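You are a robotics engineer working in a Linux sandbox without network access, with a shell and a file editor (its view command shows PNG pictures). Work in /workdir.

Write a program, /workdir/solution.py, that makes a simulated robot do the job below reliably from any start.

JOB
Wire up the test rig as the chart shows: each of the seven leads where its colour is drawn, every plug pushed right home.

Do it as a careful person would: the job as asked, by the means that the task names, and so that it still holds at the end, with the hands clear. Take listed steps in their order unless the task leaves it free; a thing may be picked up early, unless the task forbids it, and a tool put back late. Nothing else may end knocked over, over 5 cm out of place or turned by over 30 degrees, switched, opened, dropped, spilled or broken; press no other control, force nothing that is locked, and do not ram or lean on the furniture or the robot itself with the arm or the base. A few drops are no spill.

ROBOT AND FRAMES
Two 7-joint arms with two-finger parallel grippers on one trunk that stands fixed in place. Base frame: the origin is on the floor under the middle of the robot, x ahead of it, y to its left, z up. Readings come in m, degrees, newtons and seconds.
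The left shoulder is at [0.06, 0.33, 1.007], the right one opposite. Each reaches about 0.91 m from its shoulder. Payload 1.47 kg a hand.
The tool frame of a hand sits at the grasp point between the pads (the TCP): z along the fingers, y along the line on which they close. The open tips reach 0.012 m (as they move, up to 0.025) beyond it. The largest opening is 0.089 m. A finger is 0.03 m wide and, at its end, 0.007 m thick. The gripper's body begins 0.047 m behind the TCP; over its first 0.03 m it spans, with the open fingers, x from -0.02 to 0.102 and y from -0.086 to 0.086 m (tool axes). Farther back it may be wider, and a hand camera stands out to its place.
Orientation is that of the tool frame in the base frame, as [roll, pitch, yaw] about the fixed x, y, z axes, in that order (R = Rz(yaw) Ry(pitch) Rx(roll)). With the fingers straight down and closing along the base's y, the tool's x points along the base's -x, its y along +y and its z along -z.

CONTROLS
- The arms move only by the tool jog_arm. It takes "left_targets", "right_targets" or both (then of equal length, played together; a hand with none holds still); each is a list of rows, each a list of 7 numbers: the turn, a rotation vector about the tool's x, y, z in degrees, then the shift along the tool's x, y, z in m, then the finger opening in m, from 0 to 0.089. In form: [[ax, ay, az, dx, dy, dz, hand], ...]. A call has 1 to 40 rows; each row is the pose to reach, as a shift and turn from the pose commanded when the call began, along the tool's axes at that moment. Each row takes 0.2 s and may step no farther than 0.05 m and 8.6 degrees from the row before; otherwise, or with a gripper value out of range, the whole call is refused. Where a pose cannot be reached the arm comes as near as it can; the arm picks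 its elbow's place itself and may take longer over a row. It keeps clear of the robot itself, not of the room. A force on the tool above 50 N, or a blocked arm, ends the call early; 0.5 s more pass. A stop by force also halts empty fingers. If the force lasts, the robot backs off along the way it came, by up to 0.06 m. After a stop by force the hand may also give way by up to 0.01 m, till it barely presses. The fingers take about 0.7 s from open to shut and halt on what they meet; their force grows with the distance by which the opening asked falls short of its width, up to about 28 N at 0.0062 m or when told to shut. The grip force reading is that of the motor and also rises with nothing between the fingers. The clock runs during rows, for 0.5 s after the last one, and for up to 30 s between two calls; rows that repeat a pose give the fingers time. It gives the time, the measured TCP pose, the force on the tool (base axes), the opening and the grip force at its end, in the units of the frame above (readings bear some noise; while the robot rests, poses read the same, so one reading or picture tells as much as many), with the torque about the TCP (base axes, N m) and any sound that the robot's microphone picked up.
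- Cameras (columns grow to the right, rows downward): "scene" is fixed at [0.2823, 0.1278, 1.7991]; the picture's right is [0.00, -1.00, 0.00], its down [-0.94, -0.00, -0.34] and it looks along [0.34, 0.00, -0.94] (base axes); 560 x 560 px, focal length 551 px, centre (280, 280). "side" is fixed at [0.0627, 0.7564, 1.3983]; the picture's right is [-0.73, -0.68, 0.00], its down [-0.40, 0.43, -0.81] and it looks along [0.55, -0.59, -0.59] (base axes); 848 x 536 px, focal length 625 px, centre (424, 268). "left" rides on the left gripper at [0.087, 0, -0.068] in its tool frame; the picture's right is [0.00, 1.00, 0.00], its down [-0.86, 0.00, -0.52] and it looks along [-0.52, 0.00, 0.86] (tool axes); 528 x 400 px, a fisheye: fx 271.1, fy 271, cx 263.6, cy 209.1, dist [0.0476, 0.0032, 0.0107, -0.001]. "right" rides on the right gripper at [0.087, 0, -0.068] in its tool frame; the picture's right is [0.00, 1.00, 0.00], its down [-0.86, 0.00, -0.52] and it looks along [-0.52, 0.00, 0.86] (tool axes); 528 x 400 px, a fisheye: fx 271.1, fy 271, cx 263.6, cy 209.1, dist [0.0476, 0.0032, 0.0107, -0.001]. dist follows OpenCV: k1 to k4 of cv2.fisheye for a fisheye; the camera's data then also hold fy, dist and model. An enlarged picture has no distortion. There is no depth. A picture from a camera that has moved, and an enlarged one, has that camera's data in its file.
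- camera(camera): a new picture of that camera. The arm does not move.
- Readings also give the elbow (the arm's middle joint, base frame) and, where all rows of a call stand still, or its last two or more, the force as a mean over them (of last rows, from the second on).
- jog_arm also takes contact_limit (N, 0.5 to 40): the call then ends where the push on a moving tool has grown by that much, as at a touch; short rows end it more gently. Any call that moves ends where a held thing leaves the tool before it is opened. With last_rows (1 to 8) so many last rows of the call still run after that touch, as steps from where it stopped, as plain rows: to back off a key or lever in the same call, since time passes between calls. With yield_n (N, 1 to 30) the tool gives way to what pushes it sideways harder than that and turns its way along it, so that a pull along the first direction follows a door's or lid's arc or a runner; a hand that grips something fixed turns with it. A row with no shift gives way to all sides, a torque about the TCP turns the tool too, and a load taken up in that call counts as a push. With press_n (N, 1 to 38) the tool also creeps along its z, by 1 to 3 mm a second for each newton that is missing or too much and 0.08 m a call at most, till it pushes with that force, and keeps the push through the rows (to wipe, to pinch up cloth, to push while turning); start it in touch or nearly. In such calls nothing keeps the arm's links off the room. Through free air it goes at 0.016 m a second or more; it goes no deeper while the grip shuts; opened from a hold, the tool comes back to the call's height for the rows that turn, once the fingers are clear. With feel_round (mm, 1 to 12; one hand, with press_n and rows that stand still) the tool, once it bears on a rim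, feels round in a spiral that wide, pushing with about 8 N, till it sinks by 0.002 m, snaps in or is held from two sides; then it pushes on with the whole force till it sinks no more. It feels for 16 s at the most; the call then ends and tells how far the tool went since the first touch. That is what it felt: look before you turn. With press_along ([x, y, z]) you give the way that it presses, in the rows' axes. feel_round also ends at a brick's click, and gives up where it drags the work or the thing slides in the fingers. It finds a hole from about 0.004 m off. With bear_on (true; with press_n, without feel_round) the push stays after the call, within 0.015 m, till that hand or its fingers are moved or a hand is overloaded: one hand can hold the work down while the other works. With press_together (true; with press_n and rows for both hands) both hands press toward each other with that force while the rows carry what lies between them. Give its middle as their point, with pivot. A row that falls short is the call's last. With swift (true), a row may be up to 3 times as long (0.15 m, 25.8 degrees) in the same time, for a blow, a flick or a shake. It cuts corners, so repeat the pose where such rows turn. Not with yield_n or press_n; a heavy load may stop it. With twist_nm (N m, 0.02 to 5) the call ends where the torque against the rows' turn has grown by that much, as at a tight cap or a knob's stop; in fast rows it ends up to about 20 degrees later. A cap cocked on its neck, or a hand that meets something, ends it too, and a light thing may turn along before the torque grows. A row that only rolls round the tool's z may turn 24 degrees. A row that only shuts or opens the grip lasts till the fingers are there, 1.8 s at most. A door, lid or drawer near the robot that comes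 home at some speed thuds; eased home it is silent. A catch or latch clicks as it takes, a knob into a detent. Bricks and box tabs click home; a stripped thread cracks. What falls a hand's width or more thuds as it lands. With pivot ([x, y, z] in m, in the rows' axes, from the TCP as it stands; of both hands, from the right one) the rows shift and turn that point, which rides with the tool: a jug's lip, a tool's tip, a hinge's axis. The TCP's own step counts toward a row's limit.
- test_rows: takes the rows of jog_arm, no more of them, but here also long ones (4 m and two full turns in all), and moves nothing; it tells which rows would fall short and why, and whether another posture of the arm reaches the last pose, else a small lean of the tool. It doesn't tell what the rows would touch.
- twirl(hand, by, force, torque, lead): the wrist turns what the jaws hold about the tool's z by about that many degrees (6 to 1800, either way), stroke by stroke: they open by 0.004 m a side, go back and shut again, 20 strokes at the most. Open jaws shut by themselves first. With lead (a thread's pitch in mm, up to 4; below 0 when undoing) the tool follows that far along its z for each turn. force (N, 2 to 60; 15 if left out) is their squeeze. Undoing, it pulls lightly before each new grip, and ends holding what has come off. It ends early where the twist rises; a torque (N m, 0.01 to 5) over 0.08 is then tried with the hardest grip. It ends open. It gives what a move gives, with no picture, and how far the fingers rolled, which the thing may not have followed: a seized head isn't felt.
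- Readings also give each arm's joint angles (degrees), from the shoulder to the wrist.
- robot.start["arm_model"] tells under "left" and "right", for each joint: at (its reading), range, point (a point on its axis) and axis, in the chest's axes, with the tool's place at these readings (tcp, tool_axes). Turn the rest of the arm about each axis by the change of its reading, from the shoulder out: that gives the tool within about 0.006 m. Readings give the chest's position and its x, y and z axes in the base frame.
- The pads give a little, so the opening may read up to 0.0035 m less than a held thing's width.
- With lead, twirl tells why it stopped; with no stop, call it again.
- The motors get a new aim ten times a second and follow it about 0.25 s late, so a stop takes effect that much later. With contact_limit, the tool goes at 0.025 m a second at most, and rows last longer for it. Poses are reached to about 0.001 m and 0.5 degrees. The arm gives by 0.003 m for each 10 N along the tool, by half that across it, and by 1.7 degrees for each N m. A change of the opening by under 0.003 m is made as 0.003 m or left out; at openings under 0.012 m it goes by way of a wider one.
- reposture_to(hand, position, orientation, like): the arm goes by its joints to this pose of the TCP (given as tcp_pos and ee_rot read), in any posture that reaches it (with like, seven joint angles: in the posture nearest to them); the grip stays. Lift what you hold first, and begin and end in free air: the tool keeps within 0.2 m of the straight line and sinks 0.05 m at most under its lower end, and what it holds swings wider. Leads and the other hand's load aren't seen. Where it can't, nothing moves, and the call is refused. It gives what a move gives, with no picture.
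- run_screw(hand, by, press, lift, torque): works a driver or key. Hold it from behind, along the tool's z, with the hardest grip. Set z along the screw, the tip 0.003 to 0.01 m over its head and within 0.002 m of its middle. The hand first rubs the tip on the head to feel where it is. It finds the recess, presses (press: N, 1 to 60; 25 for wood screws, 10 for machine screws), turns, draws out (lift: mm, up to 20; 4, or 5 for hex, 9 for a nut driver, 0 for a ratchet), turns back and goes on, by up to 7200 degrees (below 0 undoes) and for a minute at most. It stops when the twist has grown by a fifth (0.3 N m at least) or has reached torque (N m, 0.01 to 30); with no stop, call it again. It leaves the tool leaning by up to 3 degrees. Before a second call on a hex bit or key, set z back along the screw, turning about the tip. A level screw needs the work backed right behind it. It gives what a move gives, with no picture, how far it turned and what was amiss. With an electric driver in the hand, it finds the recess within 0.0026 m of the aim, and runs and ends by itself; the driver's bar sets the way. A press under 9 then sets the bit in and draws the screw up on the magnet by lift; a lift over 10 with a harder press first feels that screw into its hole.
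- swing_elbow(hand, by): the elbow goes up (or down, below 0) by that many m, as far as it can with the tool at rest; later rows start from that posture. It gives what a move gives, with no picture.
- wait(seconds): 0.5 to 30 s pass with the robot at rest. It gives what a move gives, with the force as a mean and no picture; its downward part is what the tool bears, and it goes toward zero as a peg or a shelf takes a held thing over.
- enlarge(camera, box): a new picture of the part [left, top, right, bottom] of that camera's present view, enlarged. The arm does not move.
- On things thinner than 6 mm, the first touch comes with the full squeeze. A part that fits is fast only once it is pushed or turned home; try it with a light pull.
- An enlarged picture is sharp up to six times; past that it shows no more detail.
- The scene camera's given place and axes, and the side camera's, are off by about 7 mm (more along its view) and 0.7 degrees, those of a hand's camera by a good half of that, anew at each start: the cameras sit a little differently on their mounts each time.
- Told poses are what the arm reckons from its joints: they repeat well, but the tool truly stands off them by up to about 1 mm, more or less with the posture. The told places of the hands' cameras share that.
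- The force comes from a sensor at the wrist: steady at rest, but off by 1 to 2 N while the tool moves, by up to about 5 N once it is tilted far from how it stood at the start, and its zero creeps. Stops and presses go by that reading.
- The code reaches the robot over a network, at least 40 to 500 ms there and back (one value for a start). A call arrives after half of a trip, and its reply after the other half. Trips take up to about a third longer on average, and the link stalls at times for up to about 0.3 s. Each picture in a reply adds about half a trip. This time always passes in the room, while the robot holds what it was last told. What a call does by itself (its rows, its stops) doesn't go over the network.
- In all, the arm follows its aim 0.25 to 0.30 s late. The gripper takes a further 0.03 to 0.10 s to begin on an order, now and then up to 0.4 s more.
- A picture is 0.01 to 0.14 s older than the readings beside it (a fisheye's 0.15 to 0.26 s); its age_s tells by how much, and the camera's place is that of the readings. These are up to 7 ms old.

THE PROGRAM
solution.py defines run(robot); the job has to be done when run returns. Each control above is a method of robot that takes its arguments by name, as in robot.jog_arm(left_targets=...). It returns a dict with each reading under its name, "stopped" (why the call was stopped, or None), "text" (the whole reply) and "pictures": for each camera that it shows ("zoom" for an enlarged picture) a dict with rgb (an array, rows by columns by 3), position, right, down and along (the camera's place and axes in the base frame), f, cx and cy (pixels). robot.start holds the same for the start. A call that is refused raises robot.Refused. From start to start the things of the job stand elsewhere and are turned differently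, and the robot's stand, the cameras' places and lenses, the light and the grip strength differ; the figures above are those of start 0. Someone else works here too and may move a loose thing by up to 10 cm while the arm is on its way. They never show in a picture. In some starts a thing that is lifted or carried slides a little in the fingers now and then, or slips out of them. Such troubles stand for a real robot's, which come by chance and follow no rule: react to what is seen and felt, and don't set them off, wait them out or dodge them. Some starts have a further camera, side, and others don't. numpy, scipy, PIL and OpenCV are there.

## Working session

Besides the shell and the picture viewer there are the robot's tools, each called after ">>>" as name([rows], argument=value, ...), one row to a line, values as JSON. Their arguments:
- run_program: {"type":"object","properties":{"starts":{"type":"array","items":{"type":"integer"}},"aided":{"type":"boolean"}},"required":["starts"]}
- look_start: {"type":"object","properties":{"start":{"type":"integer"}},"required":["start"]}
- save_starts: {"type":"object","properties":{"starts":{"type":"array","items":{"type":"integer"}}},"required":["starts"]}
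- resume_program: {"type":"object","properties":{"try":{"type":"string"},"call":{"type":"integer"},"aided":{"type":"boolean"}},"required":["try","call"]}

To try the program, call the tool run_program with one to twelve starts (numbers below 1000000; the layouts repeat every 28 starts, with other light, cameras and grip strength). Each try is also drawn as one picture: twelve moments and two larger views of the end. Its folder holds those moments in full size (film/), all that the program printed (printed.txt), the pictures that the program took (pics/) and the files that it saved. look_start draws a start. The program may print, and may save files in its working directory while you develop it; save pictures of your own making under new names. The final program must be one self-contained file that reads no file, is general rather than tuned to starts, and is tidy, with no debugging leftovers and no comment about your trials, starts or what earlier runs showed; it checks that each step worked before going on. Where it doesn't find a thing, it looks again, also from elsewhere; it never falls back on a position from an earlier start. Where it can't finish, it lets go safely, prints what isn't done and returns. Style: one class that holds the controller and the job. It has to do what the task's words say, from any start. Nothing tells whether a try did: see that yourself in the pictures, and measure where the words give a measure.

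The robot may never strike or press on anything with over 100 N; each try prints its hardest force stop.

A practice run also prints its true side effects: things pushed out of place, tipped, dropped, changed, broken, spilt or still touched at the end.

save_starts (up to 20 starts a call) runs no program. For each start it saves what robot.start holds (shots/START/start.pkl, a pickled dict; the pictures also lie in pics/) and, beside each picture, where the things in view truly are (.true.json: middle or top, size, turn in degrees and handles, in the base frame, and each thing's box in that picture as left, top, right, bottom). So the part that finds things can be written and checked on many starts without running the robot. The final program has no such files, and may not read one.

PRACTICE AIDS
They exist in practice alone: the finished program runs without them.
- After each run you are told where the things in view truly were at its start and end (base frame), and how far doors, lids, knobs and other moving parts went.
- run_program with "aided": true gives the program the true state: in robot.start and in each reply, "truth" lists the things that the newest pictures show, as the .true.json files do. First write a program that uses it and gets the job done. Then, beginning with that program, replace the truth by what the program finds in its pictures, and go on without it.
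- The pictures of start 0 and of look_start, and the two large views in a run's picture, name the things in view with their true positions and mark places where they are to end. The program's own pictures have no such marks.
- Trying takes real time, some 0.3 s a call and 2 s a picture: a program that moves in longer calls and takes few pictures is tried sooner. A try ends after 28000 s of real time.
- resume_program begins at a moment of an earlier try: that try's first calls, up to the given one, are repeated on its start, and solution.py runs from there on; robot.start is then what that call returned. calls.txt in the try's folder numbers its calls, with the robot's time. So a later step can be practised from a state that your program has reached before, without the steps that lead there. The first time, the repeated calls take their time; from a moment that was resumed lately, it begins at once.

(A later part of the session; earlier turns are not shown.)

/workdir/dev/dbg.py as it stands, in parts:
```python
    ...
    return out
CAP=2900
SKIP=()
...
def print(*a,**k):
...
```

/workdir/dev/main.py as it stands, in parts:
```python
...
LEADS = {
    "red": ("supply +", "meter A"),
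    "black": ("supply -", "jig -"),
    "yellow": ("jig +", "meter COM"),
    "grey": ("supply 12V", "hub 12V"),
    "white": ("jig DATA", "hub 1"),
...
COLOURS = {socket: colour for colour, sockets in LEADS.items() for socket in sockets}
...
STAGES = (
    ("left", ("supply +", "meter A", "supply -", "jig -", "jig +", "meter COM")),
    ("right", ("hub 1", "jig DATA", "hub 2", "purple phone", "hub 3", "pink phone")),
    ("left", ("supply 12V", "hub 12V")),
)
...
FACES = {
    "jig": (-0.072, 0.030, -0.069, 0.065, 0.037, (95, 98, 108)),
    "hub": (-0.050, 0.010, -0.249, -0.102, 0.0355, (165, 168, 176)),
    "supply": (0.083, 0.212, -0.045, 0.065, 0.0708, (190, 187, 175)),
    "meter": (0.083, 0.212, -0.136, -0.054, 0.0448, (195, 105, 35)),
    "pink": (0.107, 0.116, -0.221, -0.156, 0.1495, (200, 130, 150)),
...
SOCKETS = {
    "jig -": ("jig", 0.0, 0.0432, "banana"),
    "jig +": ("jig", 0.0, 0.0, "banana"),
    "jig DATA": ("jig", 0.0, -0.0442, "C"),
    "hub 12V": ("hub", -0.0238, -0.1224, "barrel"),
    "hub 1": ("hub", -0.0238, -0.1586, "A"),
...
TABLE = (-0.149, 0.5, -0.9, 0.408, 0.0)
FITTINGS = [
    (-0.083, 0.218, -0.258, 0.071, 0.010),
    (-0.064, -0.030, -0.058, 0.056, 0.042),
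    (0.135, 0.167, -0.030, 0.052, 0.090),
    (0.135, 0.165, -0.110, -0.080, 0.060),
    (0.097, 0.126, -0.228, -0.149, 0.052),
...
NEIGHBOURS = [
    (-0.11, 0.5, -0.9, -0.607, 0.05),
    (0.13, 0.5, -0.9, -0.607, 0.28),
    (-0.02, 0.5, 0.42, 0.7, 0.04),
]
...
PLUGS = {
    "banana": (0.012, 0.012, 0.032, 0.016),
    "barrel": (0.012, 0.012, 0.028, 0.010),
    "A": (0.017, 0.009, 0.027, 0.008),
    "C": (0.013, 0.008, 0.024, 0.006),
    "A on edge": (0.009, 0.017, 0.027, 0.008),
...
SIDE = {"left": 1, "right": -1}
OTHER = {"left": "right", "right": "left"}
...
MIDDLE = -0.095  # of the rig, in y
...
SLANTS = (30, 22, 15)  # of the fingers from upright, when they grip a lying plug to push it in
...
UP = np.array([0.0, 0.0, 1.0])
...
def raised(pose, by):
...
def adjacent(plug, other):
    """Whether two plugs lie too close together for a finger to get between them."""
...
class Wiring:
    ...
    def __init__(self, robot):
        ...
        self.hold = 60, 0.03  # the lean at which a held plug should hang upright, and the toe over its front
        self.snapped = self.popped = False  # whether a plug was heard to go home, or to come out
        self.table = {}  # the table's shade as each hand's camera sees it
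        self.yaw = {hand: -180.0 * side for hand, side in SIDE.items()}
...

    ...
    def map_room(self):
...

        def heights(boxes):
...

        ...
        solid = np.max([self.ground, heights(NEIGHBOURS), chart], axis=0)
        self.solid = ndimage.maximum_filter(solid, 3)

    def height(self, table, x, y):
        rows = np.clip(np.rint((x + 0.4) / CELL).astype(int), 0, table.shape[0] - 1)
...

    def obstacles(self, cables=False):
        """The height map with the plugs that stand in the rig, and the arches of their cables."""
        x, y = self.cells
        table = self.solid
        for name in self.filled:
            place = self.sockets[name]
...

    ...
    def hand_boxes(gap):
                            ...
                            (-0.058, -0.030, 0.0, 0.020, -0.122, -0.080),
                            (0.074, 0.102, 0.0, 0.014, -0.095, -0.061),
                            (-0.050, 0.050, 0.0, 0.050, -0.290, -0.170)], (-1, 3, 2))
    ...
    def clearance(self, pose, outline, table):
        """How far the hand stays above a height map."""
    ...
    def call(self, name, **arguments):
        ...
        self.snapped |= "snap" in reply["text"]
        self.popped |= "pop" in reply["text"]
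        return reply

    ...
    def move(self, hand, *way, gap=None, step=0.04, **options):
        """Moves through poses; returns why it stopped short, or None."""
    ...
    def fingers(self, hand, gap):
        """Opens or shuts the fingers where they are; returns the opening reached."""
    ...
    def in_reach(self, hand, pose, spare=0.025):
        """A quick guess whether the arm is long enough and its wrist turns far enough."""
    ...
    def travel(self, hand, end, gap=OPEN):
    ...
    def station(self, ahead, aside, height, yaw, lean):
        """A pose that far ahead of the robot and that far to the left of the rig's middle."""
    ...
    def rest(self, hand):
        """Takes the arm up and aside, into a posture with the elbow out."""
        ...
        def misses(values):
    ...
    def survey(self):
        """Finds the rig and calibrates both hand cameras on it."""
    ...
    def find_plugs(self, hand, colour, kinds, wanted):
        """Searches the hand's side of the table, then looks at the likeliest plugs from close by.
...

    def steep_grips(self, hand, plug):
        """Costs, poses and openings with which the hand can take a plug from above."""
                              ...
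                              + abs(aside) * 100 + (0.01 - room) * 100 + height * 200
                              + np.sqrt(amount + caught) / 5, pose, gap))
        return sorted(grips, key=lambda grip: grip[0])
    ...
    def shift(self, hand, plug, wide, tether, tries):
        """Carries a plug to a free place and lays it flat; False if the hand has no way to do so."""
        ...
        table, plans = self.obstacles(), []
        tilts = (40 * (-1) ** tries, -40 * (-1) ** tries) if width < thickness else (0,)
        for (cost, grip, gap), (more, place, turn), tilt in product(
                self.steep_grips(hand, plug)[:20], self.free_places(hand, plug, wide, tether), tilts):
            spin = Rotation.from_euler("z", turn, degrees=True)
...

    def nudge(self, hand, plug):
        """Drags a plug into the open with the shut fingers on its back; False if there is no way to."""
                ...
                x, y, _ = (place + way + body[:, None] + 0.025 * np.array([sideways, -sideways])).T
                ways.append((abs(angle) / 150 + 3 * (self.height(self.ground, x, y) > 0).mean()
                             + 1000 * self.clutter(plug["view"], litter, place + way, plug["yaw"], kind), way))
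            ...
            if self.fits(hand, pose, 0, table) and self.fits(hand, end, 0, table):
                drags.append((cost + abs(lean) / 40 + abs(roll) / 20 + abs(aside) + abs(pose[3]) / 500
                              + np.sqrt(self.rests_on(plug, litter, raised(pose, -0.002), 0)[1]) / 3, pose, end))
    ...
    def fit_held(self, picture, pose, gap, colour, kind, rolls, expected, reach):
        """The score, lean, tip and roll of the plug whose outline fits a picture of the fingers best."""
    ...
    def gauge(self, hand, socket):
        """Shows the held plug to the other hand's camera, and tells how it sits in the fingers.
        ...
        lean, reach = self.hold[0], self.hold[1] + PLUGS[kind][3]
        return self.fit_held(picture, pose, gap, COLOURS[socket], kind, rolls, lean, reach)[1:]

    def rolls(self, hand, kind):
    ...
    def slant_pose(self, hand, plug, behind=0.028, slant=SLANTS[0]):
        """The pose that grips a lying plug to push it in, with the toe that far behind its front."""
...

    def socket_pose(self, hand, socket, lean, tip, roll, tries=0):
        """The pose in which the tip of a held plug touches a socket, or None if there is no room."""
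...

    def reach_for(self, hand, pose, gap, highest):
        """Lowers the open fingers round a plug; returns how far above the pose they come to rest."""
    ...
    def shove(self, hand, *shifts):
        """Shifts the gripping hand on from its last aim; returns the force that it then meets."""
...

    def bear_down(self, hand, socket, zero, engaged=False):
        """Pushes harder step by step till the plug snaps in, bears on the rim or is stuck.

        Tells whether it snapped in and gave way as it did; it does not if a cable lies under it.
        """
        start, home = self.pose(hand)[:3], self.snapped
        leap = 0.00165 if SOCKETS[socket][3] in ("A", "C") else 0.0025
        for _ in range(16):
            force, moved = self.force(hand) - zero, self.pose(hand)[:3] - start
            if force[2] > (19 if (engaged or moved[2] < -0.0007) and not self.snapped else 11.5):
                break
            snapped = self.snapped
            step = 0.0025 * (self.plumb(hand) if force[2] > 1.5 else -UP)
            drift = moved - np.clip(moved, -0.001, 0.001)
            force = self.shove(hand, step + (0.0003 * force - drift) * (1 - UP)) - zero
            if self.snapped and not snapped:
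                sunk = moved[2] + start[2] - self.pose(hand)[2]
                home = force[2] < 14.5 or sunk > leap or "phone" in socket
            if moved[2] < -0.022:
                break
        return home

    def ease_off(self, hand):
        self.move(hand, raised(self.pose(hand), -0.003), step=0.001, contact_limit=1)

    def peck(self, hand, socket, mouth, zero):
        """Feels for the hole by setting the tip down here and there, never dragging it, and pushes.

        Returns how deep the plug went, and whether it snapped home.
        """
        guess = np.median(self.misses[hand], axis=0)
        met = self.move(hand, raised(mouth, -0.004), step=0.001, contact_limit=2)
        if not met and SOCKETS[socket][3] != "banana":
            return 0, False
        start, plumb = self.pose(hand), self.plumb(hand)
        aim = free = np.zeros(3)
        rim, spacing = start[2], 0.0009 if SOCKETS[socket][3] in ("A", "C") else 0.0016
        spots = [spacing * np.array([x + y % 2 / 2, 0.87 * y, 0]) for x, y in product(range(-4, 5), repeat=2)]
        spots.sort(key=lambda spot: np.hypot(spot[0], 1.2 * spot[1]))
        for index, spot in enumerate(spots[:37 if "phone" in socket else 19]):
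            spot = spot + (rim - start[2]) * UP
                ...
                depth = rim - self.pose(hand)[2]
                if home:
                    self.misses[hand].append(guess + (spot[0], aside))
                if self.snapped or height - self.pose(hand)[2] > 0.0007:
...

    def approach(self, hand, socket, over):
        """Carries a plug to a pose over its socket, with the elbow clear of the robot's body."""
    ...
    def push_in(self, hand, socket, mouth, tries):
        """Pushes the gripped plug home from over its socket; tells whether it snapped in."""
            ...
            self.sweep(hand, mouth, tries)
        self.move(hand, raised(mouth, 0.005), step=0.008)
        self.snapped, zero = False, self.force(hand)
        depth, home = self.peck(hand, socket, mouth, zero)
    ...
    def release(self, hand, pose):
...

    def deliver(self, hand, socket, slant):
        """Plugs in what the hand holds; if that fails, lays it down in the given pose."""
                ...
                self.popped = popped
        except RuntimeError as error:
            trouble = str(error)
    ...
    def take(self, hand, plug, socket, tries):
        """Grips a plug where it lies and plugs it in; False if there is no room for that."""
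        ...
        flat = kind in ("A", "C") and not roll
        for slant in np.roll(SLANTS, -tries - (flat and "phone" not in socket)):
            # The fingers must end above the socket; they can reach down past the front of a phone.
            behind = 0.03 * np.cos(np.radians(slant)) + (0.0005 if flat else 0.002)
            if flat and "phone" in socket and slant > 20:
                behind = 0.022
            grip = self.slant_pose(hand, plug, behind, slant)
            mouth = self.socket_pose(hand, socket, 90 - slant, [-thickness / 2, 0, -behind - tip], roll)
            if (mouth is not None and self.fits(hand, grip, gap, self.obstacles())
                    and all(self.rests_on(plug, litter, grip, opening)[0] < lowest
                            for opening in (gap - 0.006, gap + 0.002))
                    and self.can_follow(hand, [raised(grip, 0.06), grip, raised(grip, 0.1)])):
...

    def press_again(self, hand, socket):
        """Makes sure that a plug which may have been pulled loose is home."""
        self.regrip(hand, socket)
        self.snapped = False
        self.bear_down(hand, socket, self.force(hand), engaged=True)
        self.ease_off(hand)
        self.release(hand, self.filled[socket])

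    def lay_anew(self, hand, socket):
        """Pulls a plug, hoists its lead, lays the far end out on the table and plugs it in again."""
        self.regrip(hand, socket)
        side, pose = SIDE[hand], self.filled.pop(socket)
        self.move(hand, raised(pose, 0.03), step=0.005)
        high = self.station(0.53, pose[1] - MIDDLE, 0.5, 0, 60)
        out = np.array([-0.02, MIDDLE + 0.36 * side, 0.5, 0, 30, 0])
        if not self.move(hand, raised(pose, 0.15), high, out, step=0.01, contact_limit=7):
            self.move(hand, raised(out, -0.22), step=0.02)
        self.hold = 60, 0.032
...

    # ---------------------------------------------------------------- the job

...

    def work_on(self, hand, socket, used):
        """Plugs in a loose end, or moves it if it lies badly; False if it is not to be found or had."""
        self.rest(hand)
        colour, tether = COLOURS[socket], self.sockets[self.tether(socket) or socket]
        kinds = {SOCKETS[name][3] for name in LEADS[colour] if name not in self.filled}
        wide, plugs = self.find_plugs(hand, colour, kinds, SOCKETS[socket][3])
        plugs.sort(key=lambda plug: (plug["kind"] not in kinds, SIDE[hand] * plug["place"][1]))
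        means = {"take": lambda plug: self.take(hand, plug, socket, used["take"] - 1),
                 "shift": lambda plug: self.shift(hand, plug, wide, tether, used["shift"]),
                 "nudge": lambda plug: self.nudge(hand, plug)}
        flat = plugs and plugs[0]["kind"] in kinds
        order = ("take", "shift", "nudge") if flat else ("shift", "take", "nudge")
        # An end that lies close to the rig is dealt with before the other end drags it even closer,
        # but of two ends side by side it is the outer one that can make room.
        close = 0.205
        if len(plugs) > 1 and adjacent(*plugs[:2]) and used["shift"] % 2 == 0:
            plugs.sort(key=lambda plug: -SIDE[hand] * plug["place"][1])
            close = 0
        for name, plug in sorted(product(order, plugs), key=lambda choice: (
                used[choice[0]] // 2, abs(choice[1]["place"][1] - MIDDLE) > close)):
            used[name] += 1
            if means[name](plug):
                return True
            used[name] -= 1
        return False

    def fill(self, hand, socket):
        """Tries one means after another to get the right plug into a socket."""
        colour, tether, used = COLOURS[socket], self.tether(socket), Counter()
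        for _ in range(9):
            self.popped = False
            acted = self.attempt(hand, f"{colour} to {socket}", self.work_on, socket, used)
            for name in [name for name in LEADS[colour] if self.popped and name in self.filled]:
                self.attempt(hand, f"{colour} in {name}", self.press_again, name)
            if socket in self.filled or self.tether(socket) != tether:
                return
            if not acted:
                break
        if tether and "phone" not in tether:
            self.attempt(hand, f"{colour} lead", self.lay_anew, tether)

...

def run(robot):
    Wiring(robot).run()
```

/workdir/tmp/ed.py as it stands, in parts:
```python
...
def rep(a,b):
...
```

```bash
cd /workdir; python - <<'E'
import sys; sys.path.insert(0,'tmp')
from ed import rep, between, done
# room
rep('''        self.solid = ndimage.maximum_filter(solid, 3)
''','''        self.solid = ndimage.maximum_filter(solid, 3)
        self.padded = np.maximum(self.solid, ndimage.maximum_filter(heights([FACES["pink"], FACES["purple"]]), 13))
''')
rep('''    def obstacles(self, cables=False):
        """The height map with the plugs that stand in the rig, and the arches of their cables."""
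        x, y = self.cells
        table = self.solid
''','''    def obstacles(self, cables=False, margin=True):
        """The height map with the standing plugs, their cables' arches and a margin round the phones."""
        x, y = self.cells
        table = self.padded if margin else self.solid
''')
rep("(0.074, 0.102, 0.0, 0.014, -0.095, -0.061),","(0.070, 0.104, 0.0, 0.018, -0.095, -0.061),")
# state
rep('''        self.snapped = self.popped = False  # whether a plug was heard to go home, or to come out
''','''        self.snapped = False  # whether a plug was heard to go home
        self.suspects = set()  # sockets of which one was heard to lose its plug
        self.astray = set()  # colours of leads with an end that cannot be had where it lies
''')
rep('''        self.popped |= "pop" in reply["text"]
''','''        if "pop" in reply["text"]:
            self.suspects = set(self.filled)
''')
# gauge
rep('''        return self.fit_held(picture, pose, gap, COLOURS[socket], kind, rolls, lean, reach)[1:]
''','''        score, lean, tip, roll = self.fit_held(picture, pose, gap, COLOURS[socket], kind, rolls, lean, reach)
        if score < 0.0105 or tip[0] > -0.0005:
            raise RuntimeError("the plug is not held well")
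        return lean, tip, roll
''')
between("    def socket_pose(","    def reach_for(",'''    def socket_pose(self, hand, socket, lean, tip, roll, tries=0, tilts=(0,)):
        """The pose in which the tip of a held plug touches a socket, or None if there is no room."""
        width, thickness, _, length = PLUGS[SOCKETS[socket][3]]
        table, outline = self.obstacles(margin=False), self.outline(thickness if roll == 90 else width)
        yaws = (*np.roll((0, 15, -15), tries), 30, -30) if width == thickness else (-roll, 180 - roll)
        for tilt, yaw in product(tilts, yaws):
            toe = self.sockets[socket] - Rotation.from_euler("ZY", [yaw, tilt], degrees=True).apply(tip)
            pose = np.array([*toe, yaw, lean - tilt, 0])
            if (abs(yaw) <= 90 and self.in_reach(hand, pose, 0.015)
                    and self.clearance(raised(pose, -0.4 * length), outline, table) > 0):
                return pose
        return None

''')
between("    def bear_down(","    def approach(",'''    def bear_down(self, hand, socket, zero, engaged=False):
        """Pushes harder step by step till the plug snaps in, bears on the rim or is stuck, and eases off.

        Returns how low the hand came under load, and whether the plug is home. It is if it gave
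        way as it snapped in, which it does not with a cable under it.
        """
        start, home = self.pose(hand)[:3], self.snapped
        leap = -1 if "phone" in socket else 0.00165 if SOCKETS[socket][3] in ("A", "C") else 0.0025
        for _ in range(16):
            force, moved = self.force(hand) - zero, self.pose(hand)[:3] - start
            if force[2] > (19 if (engaged or moved[2] < -0.0007) and not self.snapped else 11.5):
                break
            snapped = self.snapped
            step = 0.0025 * (self.plumb(hand) if force[2] > 1.5 else -UP)
            drift = moved - np.clip(moved, -0.001, 0.001)
            force = self.shove(hand, step + (0.0003 * force - drift) * (1 - UP)) - zero
            if self.snapped and not snapped:
                home = force[2] < 14.5 or moved[2] + start[2] - self.pose(hand)[2] > leap
            if moved[2] < -0.022:
                break
        lowest, snapped = self.pose(hand)[2], self.snapped
        self.ease_off(hand)
        if self.snapped and not snapped:
            home = lowest - self.pose(hand)[2] > leap - 0.001
        return lowest, home

    def ease_off(self, hand):
        self.move(hand, raised(self.pose(hand), -0.003), step=0.001, contact_limit=1)

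    def peck(self, hand, socket, mouth, zero):
        """Feels for the hole by setting the tip down here and there, never dragging it, and pushes.

        Returns how deep the plug went, and whether it is home.
        """
        guess = np.median(self.misses[hand], axis=0)
        met = self.move(hand, raised(mouth, -0.004), step=0.001, contact_limit=2)
        if not met and SOCKETS[socket][3] != "banana":
            return 0, False
        start, plumb = self.pose(hand), self.plumb(hand)
        aim = free = np.zeros(3)
        rim, spacing = start[2], 0.0009 if SOCKETS[socket][3] in ("A", "C") else 0.0016
        spots = [spacing * np.array([x + y % 2 / 2, 0.87 * y, 0]) for x, y in product(range(-4, 5), repeat=2)]
        spots.sort(key=lambda spot: np.hypot(spot[0], 1.2 * spot[1]))
        for index, spot in enumerate(spots[:37 if "phone" in socket else 19]):
            spot = spot + (rim - start[2]) * UP
            way = [spot + 0.003 * plumb, spot + 0.0055 * plumb]
            if index:
                way = [free, free + 0.003 * UP, *[spot + rise * UP for rise in (0.003, 0.002, 0.0007, 0)], *way]
            force = self.shove(hand, *(point - aim for point in way)) - zero
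            aim, free, height = way[-1], spot, self.pose(hand)[2]
            if rim - height > 0.0006 or force[2] < 2:
                aside = self.pose(hand)[1] - mouth[1]
                lowest, home = self.bear_down(hand, socket, zero)
                if home:
                    self.misses[hand].append(guess + (spot[0], aside))
                if self.snapped or height - lowest > 0.0007:
                    return rim - lowest, home
                aim = free = (self.pose(hand) - start)[:3]
                rim = self.pose(hand)[2]
            elif index:
                rim = max(rim, height)
        self.ease_off(hand)
        return 0, False

''')
between("        self.move(hand, raised(mouth, 0.005), step=0.008)\n","        if home:\n            self.filled",'''        if self.move(hand, raised(mouth, 0.005), step=0.005, contact_limit=4):
            return False
        self.snapped, zero = False, self.force(hand)
        depth, home = self.peck(hand, socket, mouth, zero)
        toe = place - 0.012 * forward + 0.032 * UP + ((self.pose(hand)[:3] - place) @ sideways) * sideways
        firm = np.array([*toe, mouth[3], 60, 0])
        if 0.0025 < depth < PLUGS[kind][3] + 0.004 and not home:
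            # A new grip is straighter, and high enough to keep the fingertips off any cable.
            blocked = self.snapped
            self.fingers(hand, self.state[hand + "_finger_gap"] + 0.004)
            self.move(hand, raised(firm, 0.004), step=0.005)
            self.fingers(hand, 0)
            self.hold = 60, 0.033
            home = not blocked and self.bear_down(hand, socket, zero, engaged=True)[1]
''')
between("    def deliver(","        except RuntimeError as error:",'''    def pull_out(self, hand):
        """Draws the gripped plug out; the pop that this may make is no other plug's."""
        suspects = self.suspects
        self.move(hand, raised(self.pose(hand), 0.03), step=0.005)
        self.suspects = suspects

    def hoist(self, hand):
        """Lifts the held lead clear and lowers it so that its far end comes to lie out on the table."""
        pose = self.pose(hand)
        high = self.station(0.53, pose[1] - MIDDLE, 0.5, 0, 60)
        out = np.array([-0.02, MIDDLE + 0.36 * SIDE[hand], 0.5, 0, 30, 0])
        if not self.move(hand, raised(pose, 0.12), high, out, step=0.01, contact_limit=7):
            self.move(hand, raised(out, -0.22), step=0.02)

    def deliver(self, hand, socket, slant):
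        """Plugs in what the hand holds; if that fails, lays it down in the given pose."""
        trouble = "the plug did not go in"
        try:
            if COLOURS[socket] in self.astray and not self.tether(socket):
                self.gauge(hand, socket)
                self.hoist(hand)
                self.astray.remove(COLOURS[socket])
            for tries in range(3):
                mouth = self.socket_pose(hand, socket, *self.gauge(hand, socket), tries, (0, 4, 8))
                if mouth is None:
                    raise RuntimeError("the plug sits badly in the fingers")
                if self.push_in(hand, socket, mouth, tries):
                    break
                self.pull_out(hand)
''')
between("        for slant in np.roll(SLANTS","            grip = self.slant_pose(hand, plug, behind, slant)",'''        # The fingers must end above the socket; they can reach down past the front of a phone.
        holds = [(slant, 0.022 if flat and "phone" in socket and slant > 20
                  else 0.03 * np.cos(np.radians(slant)) + (0.0005 if flat else 0.002))
                 for slant in np.roll(SLANTS, -tries - (flat and "phone" not in socket))]
        if kind == "banana" and tries % 4 == 2:
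            # A grip far forward avoids a cable that curls round the plug's tail.
            holds.insert(0, (SLANTS[0], 0.02))
        for slant, behind in holds:
''')
between("    def press_again(","    # ---------------------------------------------------------------- the job",'''    def press_again(self, hand, socket):
        """Makes sure that a plug which may have been pulled loose is home."""
        self.snapped = False
        self.regrip(hand, socket)
        self.bear_down(hand, socket, self.force(hand), engaged=True)
        self.release(hand, self.filled[socket])

    def lay_anew(self, hand, socket):
        """Pulls a plug, lays the far end of its lead out on the table and plugs it in again."""
        self.regrip(hand, socket)
        del self.filled[socket]
        self.pull_out(hand)
        self.hoist(hand)
        self.hold = 60, 0.032
        self.deliver(hand, socket, np.array([-0.04, MIDDLE + 0.3 * SIDE[hand], 0, -30 * SIDE[hand], -30, 0]))

''')
between("    def work_on(","def run(robot):",'''    def work_on(self, hand, socket, used):
        """Plugs in a loose end, or moves it if it lies badly; False if it is not to be found or had."""
        self.rest(hand)
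        colour, tether = COLOURS[socket], self.sockets[self.tether(socket) or socket]
        kinds = {SOCKETS[name][3] for name in LEADS[colour] if name not in self.filled}
        wide, plugs = self.find_plugs(hand, colour, kinds, SOCKETS[socket][3])
        plugs.sort(key=lambda plug: (plug["kind"] not in kinds, SIDE[hand] * plug["place"][1]))
        means = {"take": lambda plug: self.take(hand, plug, socket, used.count("take") - 1),
                 "shift": lambda plug: self.shift(hand, plug, wide, tether, used.count("shift")),
                 "nudge": lambda plug: self.nudge(hand, plug)}
        flat = plugs and plugs[0]["kind"] in kinds
        order = ("take", "shift", "nudge") if flat else ("shift", "take", "nudge")
        ranks = {name: used.count(name) // 2 for name in order}
        ranks["take"] = 99 * (used[-2:] == ["take", "take"])
        # An end that lies close to the rig is dealt with before the other end drags it even closer,
        # but of two ends side by side it is the outer one that can make room.
        close = 0.205
        if len(plugs) > 1 and adjacent(*plugs[:2]) and used.count("shift") % 2 == 0:
            plugs.sort(key=lambda plug: -SIDE[hand] * plug["place"][1])
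            close = 0
        for name, plug in sorted(product(order, plugs), key=lambda choice: (
                ranks[choice[0]], abs(choice[1]["place"][1] - MIDDLE) > close)):
            used.append(name)
            if means[name](plug):
                return True
            used.pop()
        return False

    def mend(self, hand, colour=None):
        """After a pop, presses this hand's plugs again till it finds the loose one, this colour first."""
        own = [name for arm, sockets in STAGES for name in sockets if arm == hand]
        for name in sorted(own, key=lambda name: COLOURS[name] != colour):
            if name in self.suspects and name in self.filled:
                self.suspects.remove(name)
                self.attempt(hand, f"{COLOURS[name]} in {name}", self.press_again, name)
                if self.snapped or name not in self.filled:
                    self.suspects = set()

    def fill(self, hand, socket, used):
        """Tries one means after another to get the right plug into a socket."""
        colour, tether = COLOURS[socket], self.tether(socket)
        for _ in range(9):
            acted = self.attempt(hand, f"{colour} to {socket}", self.work_on, socket, used)
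            self.mend(hand, colour)
            if socket in self.filled or self.tether(socket) != tether:
                return
            if not acted:
                break
        if not tether:
            self.astray.add(colour)
        elif "phone" not in tether:
            self.attempt(hand, f"{colour} lead", self.lay_anew, tether)
            self.mend(hand, colour)

    def wire(self, hand, sockets):
        """Fills sockets lead by lead, while the other hand's camera looks on."""
        side, rounds, used = SIDE[hand], Counter(), {name: [] for name in sockets}
        self.travel(OTHER[hand], np.array([0, MIDDLE - 0.155 * side, 0.25, 90 * side, 65, 0]))
        self.mend(hand)
        while waiting := [name for name in sockets if name not in self.filled and rounds[name] < 3]:
            socket = min((name for name in waiting if COLOURS[name] == COLOURS[waiting[0]]),
                         key=lambda name: rounds[name])
            rounds[socket] += 1
            self.fill(hand, socket, used[socket])

    def run(self):
        try:
            self.survey()
            for hand, sockets in STAGES * 3:
                if any(name not in self.filled or name in self.suspects for name in sockets):
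                    self.attempt(hand, f"{hand} side", self.wire, sockets)
                    for arm in SIDE:
                        self.attempt(arm, "going aside", self.rest)
        except (RuntimeError, self.robot.Refused) as trouble:
            print(f"Stopped: {trouble}")
        missing = [name for name in SOCKETS if name not in self.filled]
        print("Not plugged in: " + ", ".join(missing) if missing else "All leads are plugged in.")


''')
done()
E
grep -n "popped\|ease_off" dev/main.py dev/dbg.py | cut -c1-140; sed -n '/    def take(/,/        return True/p' dev/main.py
```

```text
dev/main.py:1062:        self.ease_off(hand)
dev/main.py:1067:    def ease_off(self, hand):
dev/main.py:1102:        self.ease_off(hand)
dev/dbg.py:100:    def ease_off(s,hand):
dev/dbg.py:101:        s.trace.append('|'); return super().ease_off(hand)
    def take(self, hand, plug, socket, tries):
        """Grips a plug where it lies and plugs it in; False if there is no room for that."""
        kind, (_, thickness, _, tip) = SOCKETS[socket][3], PLUGS[plug["kind"]]
        if plug["kind"].split()[0] != kind:
            return False
        roll, gap = 0 if plug["kind"] == kind else 90, PLUGS[kind][0] + 0.01
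        litter, lowest = self.litter(plug["view"], plug), PLUGS[kind][1] - 0.007
        flat = kind in ("A", "C") and not roll
        # The fingers must end above the socket; they can reach down past the front of a phone.
        holds = [(slant, 0.022 if flat and "phone" in socket and slant > 20
                  else 0.03 * np.cos(np.radians(slant)) + (0.0005 if flat else 0.002))
                 for slant in np.roll(SLANTS, -tries - (flat and "phone" not in socket))]
        if kind == "banana" and tries % 4 == 2:
            # A grip far forward avoids a cable that curls round the plug's tail.
            holds.insert(0, (SLANTS[0], 0.02))
        for slant, behind in holds:
            grip = self.slant_pose(hand, plug, behind, slant)
            mouth = self.socket_pose(hand, socket, 90 - slant, [-thickness / 2, 0, -behind - tip], roll)
            if (mouth is not None and self.fits(hand, grip, gap, self.obstacles())
                    and all(self.rests_on(plug, litter, grip, opening)[0] < lowest
                            for opening in (gap - 0.006, gap + 0.002))
                    and self.can_follow(hand, [raised(grip, 0.06), grip, raised(grip, 0.1)])):
                break
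        else:
            return False
        met = self.reach_for(hand, grip, gap, thickness - 0.0055)
        self.fingers(hand, 0)
        self.square_up(hand, kind, raised(grip, met))
        if not self.rolls(hand, kind):
            raise RuntimeError("the fingers do not hold the plug alone")
        self.hold = 90 - slant, behind
        self.deliver(hand, socket, grip)
        return True
```

```bash
cd /workdir; python - <<'E'
import sys; sys.path.insert(0,'tmp')
from ed import rep, between, done
rep('''        self.table = {}  #''','''        self.dice = np.random.default_rng(0)
        self.table = {}  #''')
rep('''    def steep_grips(self, hand, plug):''','''    def whim(self, tries):
        """A chance cost that grows with the tries, so that what has failed is not done over again."""
        return min(tries, 3) * 0.6 * self.dice.random()

    def steep_grips(self, hand, plug, tries):''')
rep("+ np.sqrt(amount + caught) / 5, pose, gap))","+ np.sqrt(amount + caught) / 5 + self.whim(tries), pose, gap))")
rep("self.steep_grips(hand, plug)[:20]","self.steep_grips(hand, plug, tries)[:20]")
rep("tilts = (40 * (-1) ** tries, -40 * (-1) ** tries) if","tilts = (-40 * (-1) ** tries, 40 * (-1) ** tries) if")
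rep("def nudge(self, hand, plug):","def nudge(self, hand, plug, tries):")
rep("ways.append((abs(angle) / 150 + 3 *","ways.append((abs(angle) / 150 + self.whim(tries) + 3 *")
rep("drags.append((cost + abs(lean) / 40","drags.append((cost + self.whim(tries) + abs(lean) / 40")
between('''        means = {"take"''','''        flat = plugs and''','''        means = {"take": lambda plug, tries: self.take(hand, plug, socket, tries),
                 "shift": lambda plug, tries: self.shift(hand, plug, wide, tether, tries),
                 "nudge": lambda plug, tries: self.nudge(hand, plug, tries)}
''')
rep("            if means[name](plug):","            if means[name](plug, used.count(name) - 1):")
rep('''            self.attempt(hand, f"{colour} lead", self.lay_anew, tether)
''','''            used.append("lay anew")
            self.attempt(hand, f"{colour} lead", self.lay_anew, tether)
''')
done()
E
sed -n '/    def shift(/,/        plans.sort/p' dev/main.py; cat tmp/sm.py; cat tmp/s2.py | head -30
```

```text
    def shift(self, hand, plug, wide, tether, tries):
        """Carries a plug to a free place and lays it flat; False if the hand has no way to do so."""
        width, thickness = PLUGS[plug["kind"]][:2]
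        table, plans = self.obstacles(), []
        tilts = (-40 * (-1) ** tries, 40 * (-1) ** tries) if width < thickness else (0,)
        for (cost, grip, gap), (more, place, turn), tilt in product(
                self.steep_grips(hand, plug, tries)[:20], self.free_places(hand, plug, wide, tether), tilts):
            spin = Rotation.from_euler("z", turn, degrees=True)
            put = grip + [0, 0, 0, turn, 0, tilt * np.cos(np.radians(grip[3] - plug["yaw"]))]
            put[:3] = place + spin.apply(grip[:3] - plug["place"])
            put[2] = -(self.outline(gap, 4) @ attitude(put)[2]).min()
            if self.fits(hand, put, gap, table):
                plans.append((cost + more + 2 * (tilt != tilts[0]), grip, gap, put, plug["yaw"] + turn))
        plans.sort(key=lambda plan: plan[0])
import sys,re
# one line per socket: tactics, failures
for f in sys.argv[1:]:
    print('---',f.split('/')[1]); line=''; prev=None; n0=0
    L=open(f).read().split('\n')
    for i,l in enumerate(L):
        if l.startswith('=='):
            m=re.match(r'== (\w+) (.*) call (\d+)',l); key=m.group(2)
            if key!=prev:
                if line: print(line[:W] if (W:=int(__import__('os').environ.get('W',260))) else line)
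                line=f"{m.group(3)} {key}:"; prev=key
            else: line+=' =='
        elif l.startswith('>>'):
            ok=not any(x.startswith('   no way') for x in L[i+1:next((j for j in range(i+1,len(L)) if L[j].startswith(('>>','=='))),len(L))])
            m=re.match(r'>> (\w+) (.*) \[ *(\S+) +(\S+) .*\] (\S+)',l)
            if not m: line+=' ANEW'
            elif ok: line+=f" {m.group(1)[0].upper()}{'e' if 'edge' in m.group(2) else ''}({m.group(3)[:-1]},{m.group(4)[:-1]},{m.group(5)})"
        elif 'PUSH' in l: line+=' ok' if ' OK ' in l else ' FAIL'
        elif l.startswith('!!'): line+=' !'+l.split(': ')[-1].replace('the ','')[:22]
        elif 'pop' in l: line+=' POP'
        elif 'thud' in l: line+=' THUD'
        elif re.search(r'above 50|blocked',l): line+=' STOP'
    print(line[:300])
import sys
from s1 import *
ims=[]
for run,k,c,kd,t in eval(sys.argv[1]):
    w,h,wide,plug=setup(run,k,c,kd); fp=w.free_places(h,plug,wide,w.sockets[t])
    print(run,k,np.round(plug['place']*1e3),plug['yaw'],[(round(x[0],1),np.round(x[1][:2]*1e3).tolist(),x[2],round(5000*w.clutter(wide,w.litter(wide,plug),x[1],plug['yaw']+x[2],plug['kind']),1)) for x in fp[:4]])
    d0=pickle.load(open(glob.glob(f'runs/{run}/p{k-1:03d}_*.pkl')[0],'rb')); d0['rgb']=cv2.imdecode(d0['png'],1)
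    im=sample(w.placed(d0),points(wide['x'],wide['y'],0.004)).astype(np.uint8)[:,:,::-1].copy()
    L=np.maximum(w.litter(wide,plug),0.004*(np.max([m for k,m in wide["maps"].items() if k!=c],0)>0.2)); im[L>0.001]=im[L>0.001]//2+np.uint8([100,0,100])
    def px(p): return (int((p[1]-wide['y'][0,0])*1e3),int((p[0]-wide['x'][0,0])*1e3))
    for i,(cost,p,turn) in enumerate(fp[:5]):
        f=heading(plug['yaw']+turn)[0]; cv2.arrowedLine(im,px(p-0.013*f),px(p+0.02*f),(0,0,255) if i==0 else (255,255,0),2 if i==0 else 1)
    cv2.circle(im,px(plug['place']),5,(0,0,0),1)
    ims.append(view(im)[60:420])
while len(ims)%3: ims.append(ims[0]*0)
cv2.imwrite('tmp/m.png',np.vstack([np.hstack(ims[i:i+3]) for i in range(0,len(ims),3)]))
```

```bash
cd /workdir; sed -i 's/^CAP=2900/CAP=3200/' dev/dbg.py; python - <<'E'
import sys; sys.path.insert(0,'tmp')
from ed import done
done()
E
cat tmp/s1.py | head -20; cat > tmp/t9.py <<'E'
from s1 import *
w,h,wide,plug=setup('046_start34',17,'black','banana')
print(len(w.steep_grips(h,plug,0)),len(w.steep_grips(h,plug,2)))
w.filled={n:0 for n in SOCKETS if n!='pink phone'}
print(w.socket_pose('right','pink phone',72,np.array([-0.003,0,-0.0277]),0,0,(0,4,8)))
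print(w.socket_pose('right','pink phone',72,np.array([-0.003,0,-0.0277]),0,0))
print(w.socket_pose('right','pink phone',60,np.array([-0.0075,0,-0.0287]),90,0,(0,4,8)))
print(w.socket_pose('right','pink phone',33,np.array([-0.012,0,-0.021]),0,0,(0,4,8)))
for n in SOCKETS:
    w.filled={m:0 for m in SOCKETS if m!=n and not(n=='purple phone' and m=='pink phone')}
    hand='right' if n in STAGES[1][1] else 'left'; k=SOCKETS[n][3]
    print(n,[w.socket_pose(hand,n,l,np.array([-PLUGS[k][1]/2,0,-0.03*np.sin(np.radians(l))-0.002-PLUGS[k][3]]),0) is not None for l in (40,60,68,75)], k=='banana' and w.socket_pose(hand,n,60,np.array([-0.006,0,-0.036]),0) is not None)
E
python tmp/t9.py; python -m pyflakes dev/main.py 2>&1 | head
```

```text
import sys
from pl import *
def setup(run,k,colour,kinds):
    fw=glob.glob(f'runs/{run}/p{k-1:03d}_*.pkl')[0]; f=glob.glob(f'runs/{run}/p{k:03d}_*.pkl')[0]
    st=pickle.load(open(sorted(glob.glob(f'runs/{run}/state_*.pkl'))[0],'rb'))
    d0=pickle.load(open(fw,'rb')); d0['rgb']=cv2.imdecode(d0['png'],1)
    d=pickle.load(open(f,'rb')); d['rgb']=cv2.imdecode(d['png'],1)
    w,_=loadp(f); w.joints=st['joints']; w.filled={n:None for n in w.filled}; h=d['hand']
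    wide=w.view(d0,np.array([0.02,MIDDLE+SIDE[h]*0.32,0]),0.24,0.001)
    v=w.view(d,d['about'],0.08,0.0005); plugs=w.detect(v,colour,kinds,range(0,360,4))
    return w,h,wide,plugs[0]
if __name__=='__main__':
  for run,k,c,kd,t in (('038_start15',44,'grey',['barrel'],'supply 12V'),('038_start15',46,'grey',['barrel'],'supply 12V'),('038_start15',48,'grey',['barrel'],'supply 12V')):
    w,h,wide,plug=setup(run,k,c,kd); g=w.steep_grips(h,plug); fp=w.free_places(h,plug,wide,w.sockets[t])
    print(run,k,plug['place'],plug['yaw'],len(g),len(fp),[(round(x[0],1),np.round(x[1],3),x[2]) for x in g[:2]])
python3.13: No module named pyflakesTraceback (most recent call last):
  File "/workdir/tmp/t9.py", line 2, in <module>
    w,h,wide,plug=setup('046_start34',17,'black','banana')
                  ~~~~~^^^^^^^^^^^^^^^^^^^^^^^^^^^^^^^^^^^
  File "/workdir/tmp/s1.py", line 10, in setup
    v=w.view(d,d['about'],0.08,0.0005); plugs=w.detect(v,colour,kinds,range(0,360,4))
                                              ~~~~~~~~^^^^^^^^^^^^^^^^^^^^^^^^^^^^^^^
  File "/workdir/dev/main.py", line 662, in detect
    score = cv2.filter2D(like, -1, self.plug_pattern(kind, yaw, view["step"]),
                                   ~~~~~~~~~~~~~~~~~^^^^^^^^^^^^^^^^^^^^^^^^^
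  File "/workdir/dev/main.py", line 638, in plug_pattern
    width, _, length, tip = PLUGS[kind]
                            ~~~~~^^^^^^
KeyError: 'b'
```

```bash
cd /workdir; sed -i "s/'black','banana')/'black',['banana'])/" tmp/t9.py; python tmp/t9.py
```

```text
144 144
None
None
[ 0.1116 -0.181   0.1782 90.     60.      0.    ]
[ 0.1236 -0.1885  0.1705  0.     33.      0.    ]
jig - [True, True, True, True] True
jig + [True, True, True, True] True
jig DATA [True, True, True, True] False
hub 12V [True, True, True, True] False
hub 1 [True, True, True, True] False
hub 2 [True, True, True, True] False
hub 3 [True, True, True, True] False
supply + [True, True, True, True] True
supply - [True, True, True, True] True
supply 12V [True, True, True, True] False
meter A [True, True, False, False] False
meter COM [True, True, True, False] True
pink phone [True, True, True, True] False
purple phone [True, True, True, True] False
```

```bash
cd /workdir; python - <<'E'
import sys; sys.path.insert(0,'tmp')
from ed import rep, between, done
between('''        self.ground = heights(''','''    def height(self''','''        phones = heights([FACES["pink"], FACES["purple"]])
        low = heights([TABLE, *FITTINGS, *(FACES[face] for face in BOXES)])
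        chart = np.where((y > -0.2) & (x > 0.195), np.minimum((x - 0.195) * 1.8, 0.27), -0.5)
        self.ground = np.maximum(low, phones)
        self.solid = np.maximum(ndimage.maximum_filter(np.max([low, heights(NEIGHBOURS), chart], axis=0), 3), phones)
        self.padded = np.maximum(self.solid, ndimage.maximum_filter(phones, 13))

''')
rep('''# Sockets: face, x, y, kind of plug.''','''BOXES = ("jig", "hub", "supply", "meter")
# Sockets: face, x, y, kind of plug.''')
rep('product(("jig", "hub", "supply", "meter"), pictures)','product(BOXES, pictures)')
done()
E
python tmp/t9.py | head -5; cat > tmp/t10.py <<'E'
from s1 import *
w,h,wide,plug=setup('046_start34',17,'black',['banana'])
w.filled={n:0 for n in SOCKETS if 'phone' not in n}
for s in ('pink phone','purple phone'):
  for l,u,v,r in ((72,-3,-27.7,0),(76,-5.7,-28,32),(60,-7.5,-28.7,90),(68,-11,-19.2,90),(76,-2,-28,0),(60,-4,-28,32),(60,-4,-28,-32),(68,-4,-28,90),(75,-4,-35.5,0)):
    p=w.socket_pose('right',s,l,np.array([u,0,v])/1e3,r,0,(0,4,8)); print(s,l,u,v,r,None if p is None else np.round(p[3:5]))
E
python tmp/t10.py
```

```text
144 144
[ 0.1146 -0.1885  0.1772  0.     72.      0.    ]
[ 0.1146 -0.1885  0.1772  0.     72.      0.    ]
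[ 0.1116 -0.181   0.1782 90.     60.      0.    ]
[ 0.1236 -0.1885  0.1705  0.     33.      0.    ]
pink phone 72 -3 -27.7 0 [ 0. 72.]
pink phone 76 -5.7 -28 32 None
pink phone 60 -7.5 -28.7 90 [90. 60.]
pink phone 68 -11 -19.2 90 None
pink phone 76 -2 -28 0 [ 0. 76.]
pink phone 60 -4 -28 32 [-32.  56.]
pink phone 60 -4 -28 -32 [32. 56.]
pink phone 68 -4 -28 90 None
pink phone 75 -4 -35.5 0 [ 0. 75.]
purple phone 72 -3 -27.7 0 [ 0. 72.]
purple phone 76 -5.7 -28 32 None
purple phone 60 -7.5 -28.7 90 None
purple phone 68 -11 -19.2 90 None
purple phone 76 -2 -28 0 [ 0. 76.]
purple phone 60 -4 -28 32 None
purple phone 60 -4 -28 -32 [32. 56.]
purple phone 68 -4 -28 90 None
purple phone 75 -4 -35.5 0 [ 0. 75.]
```

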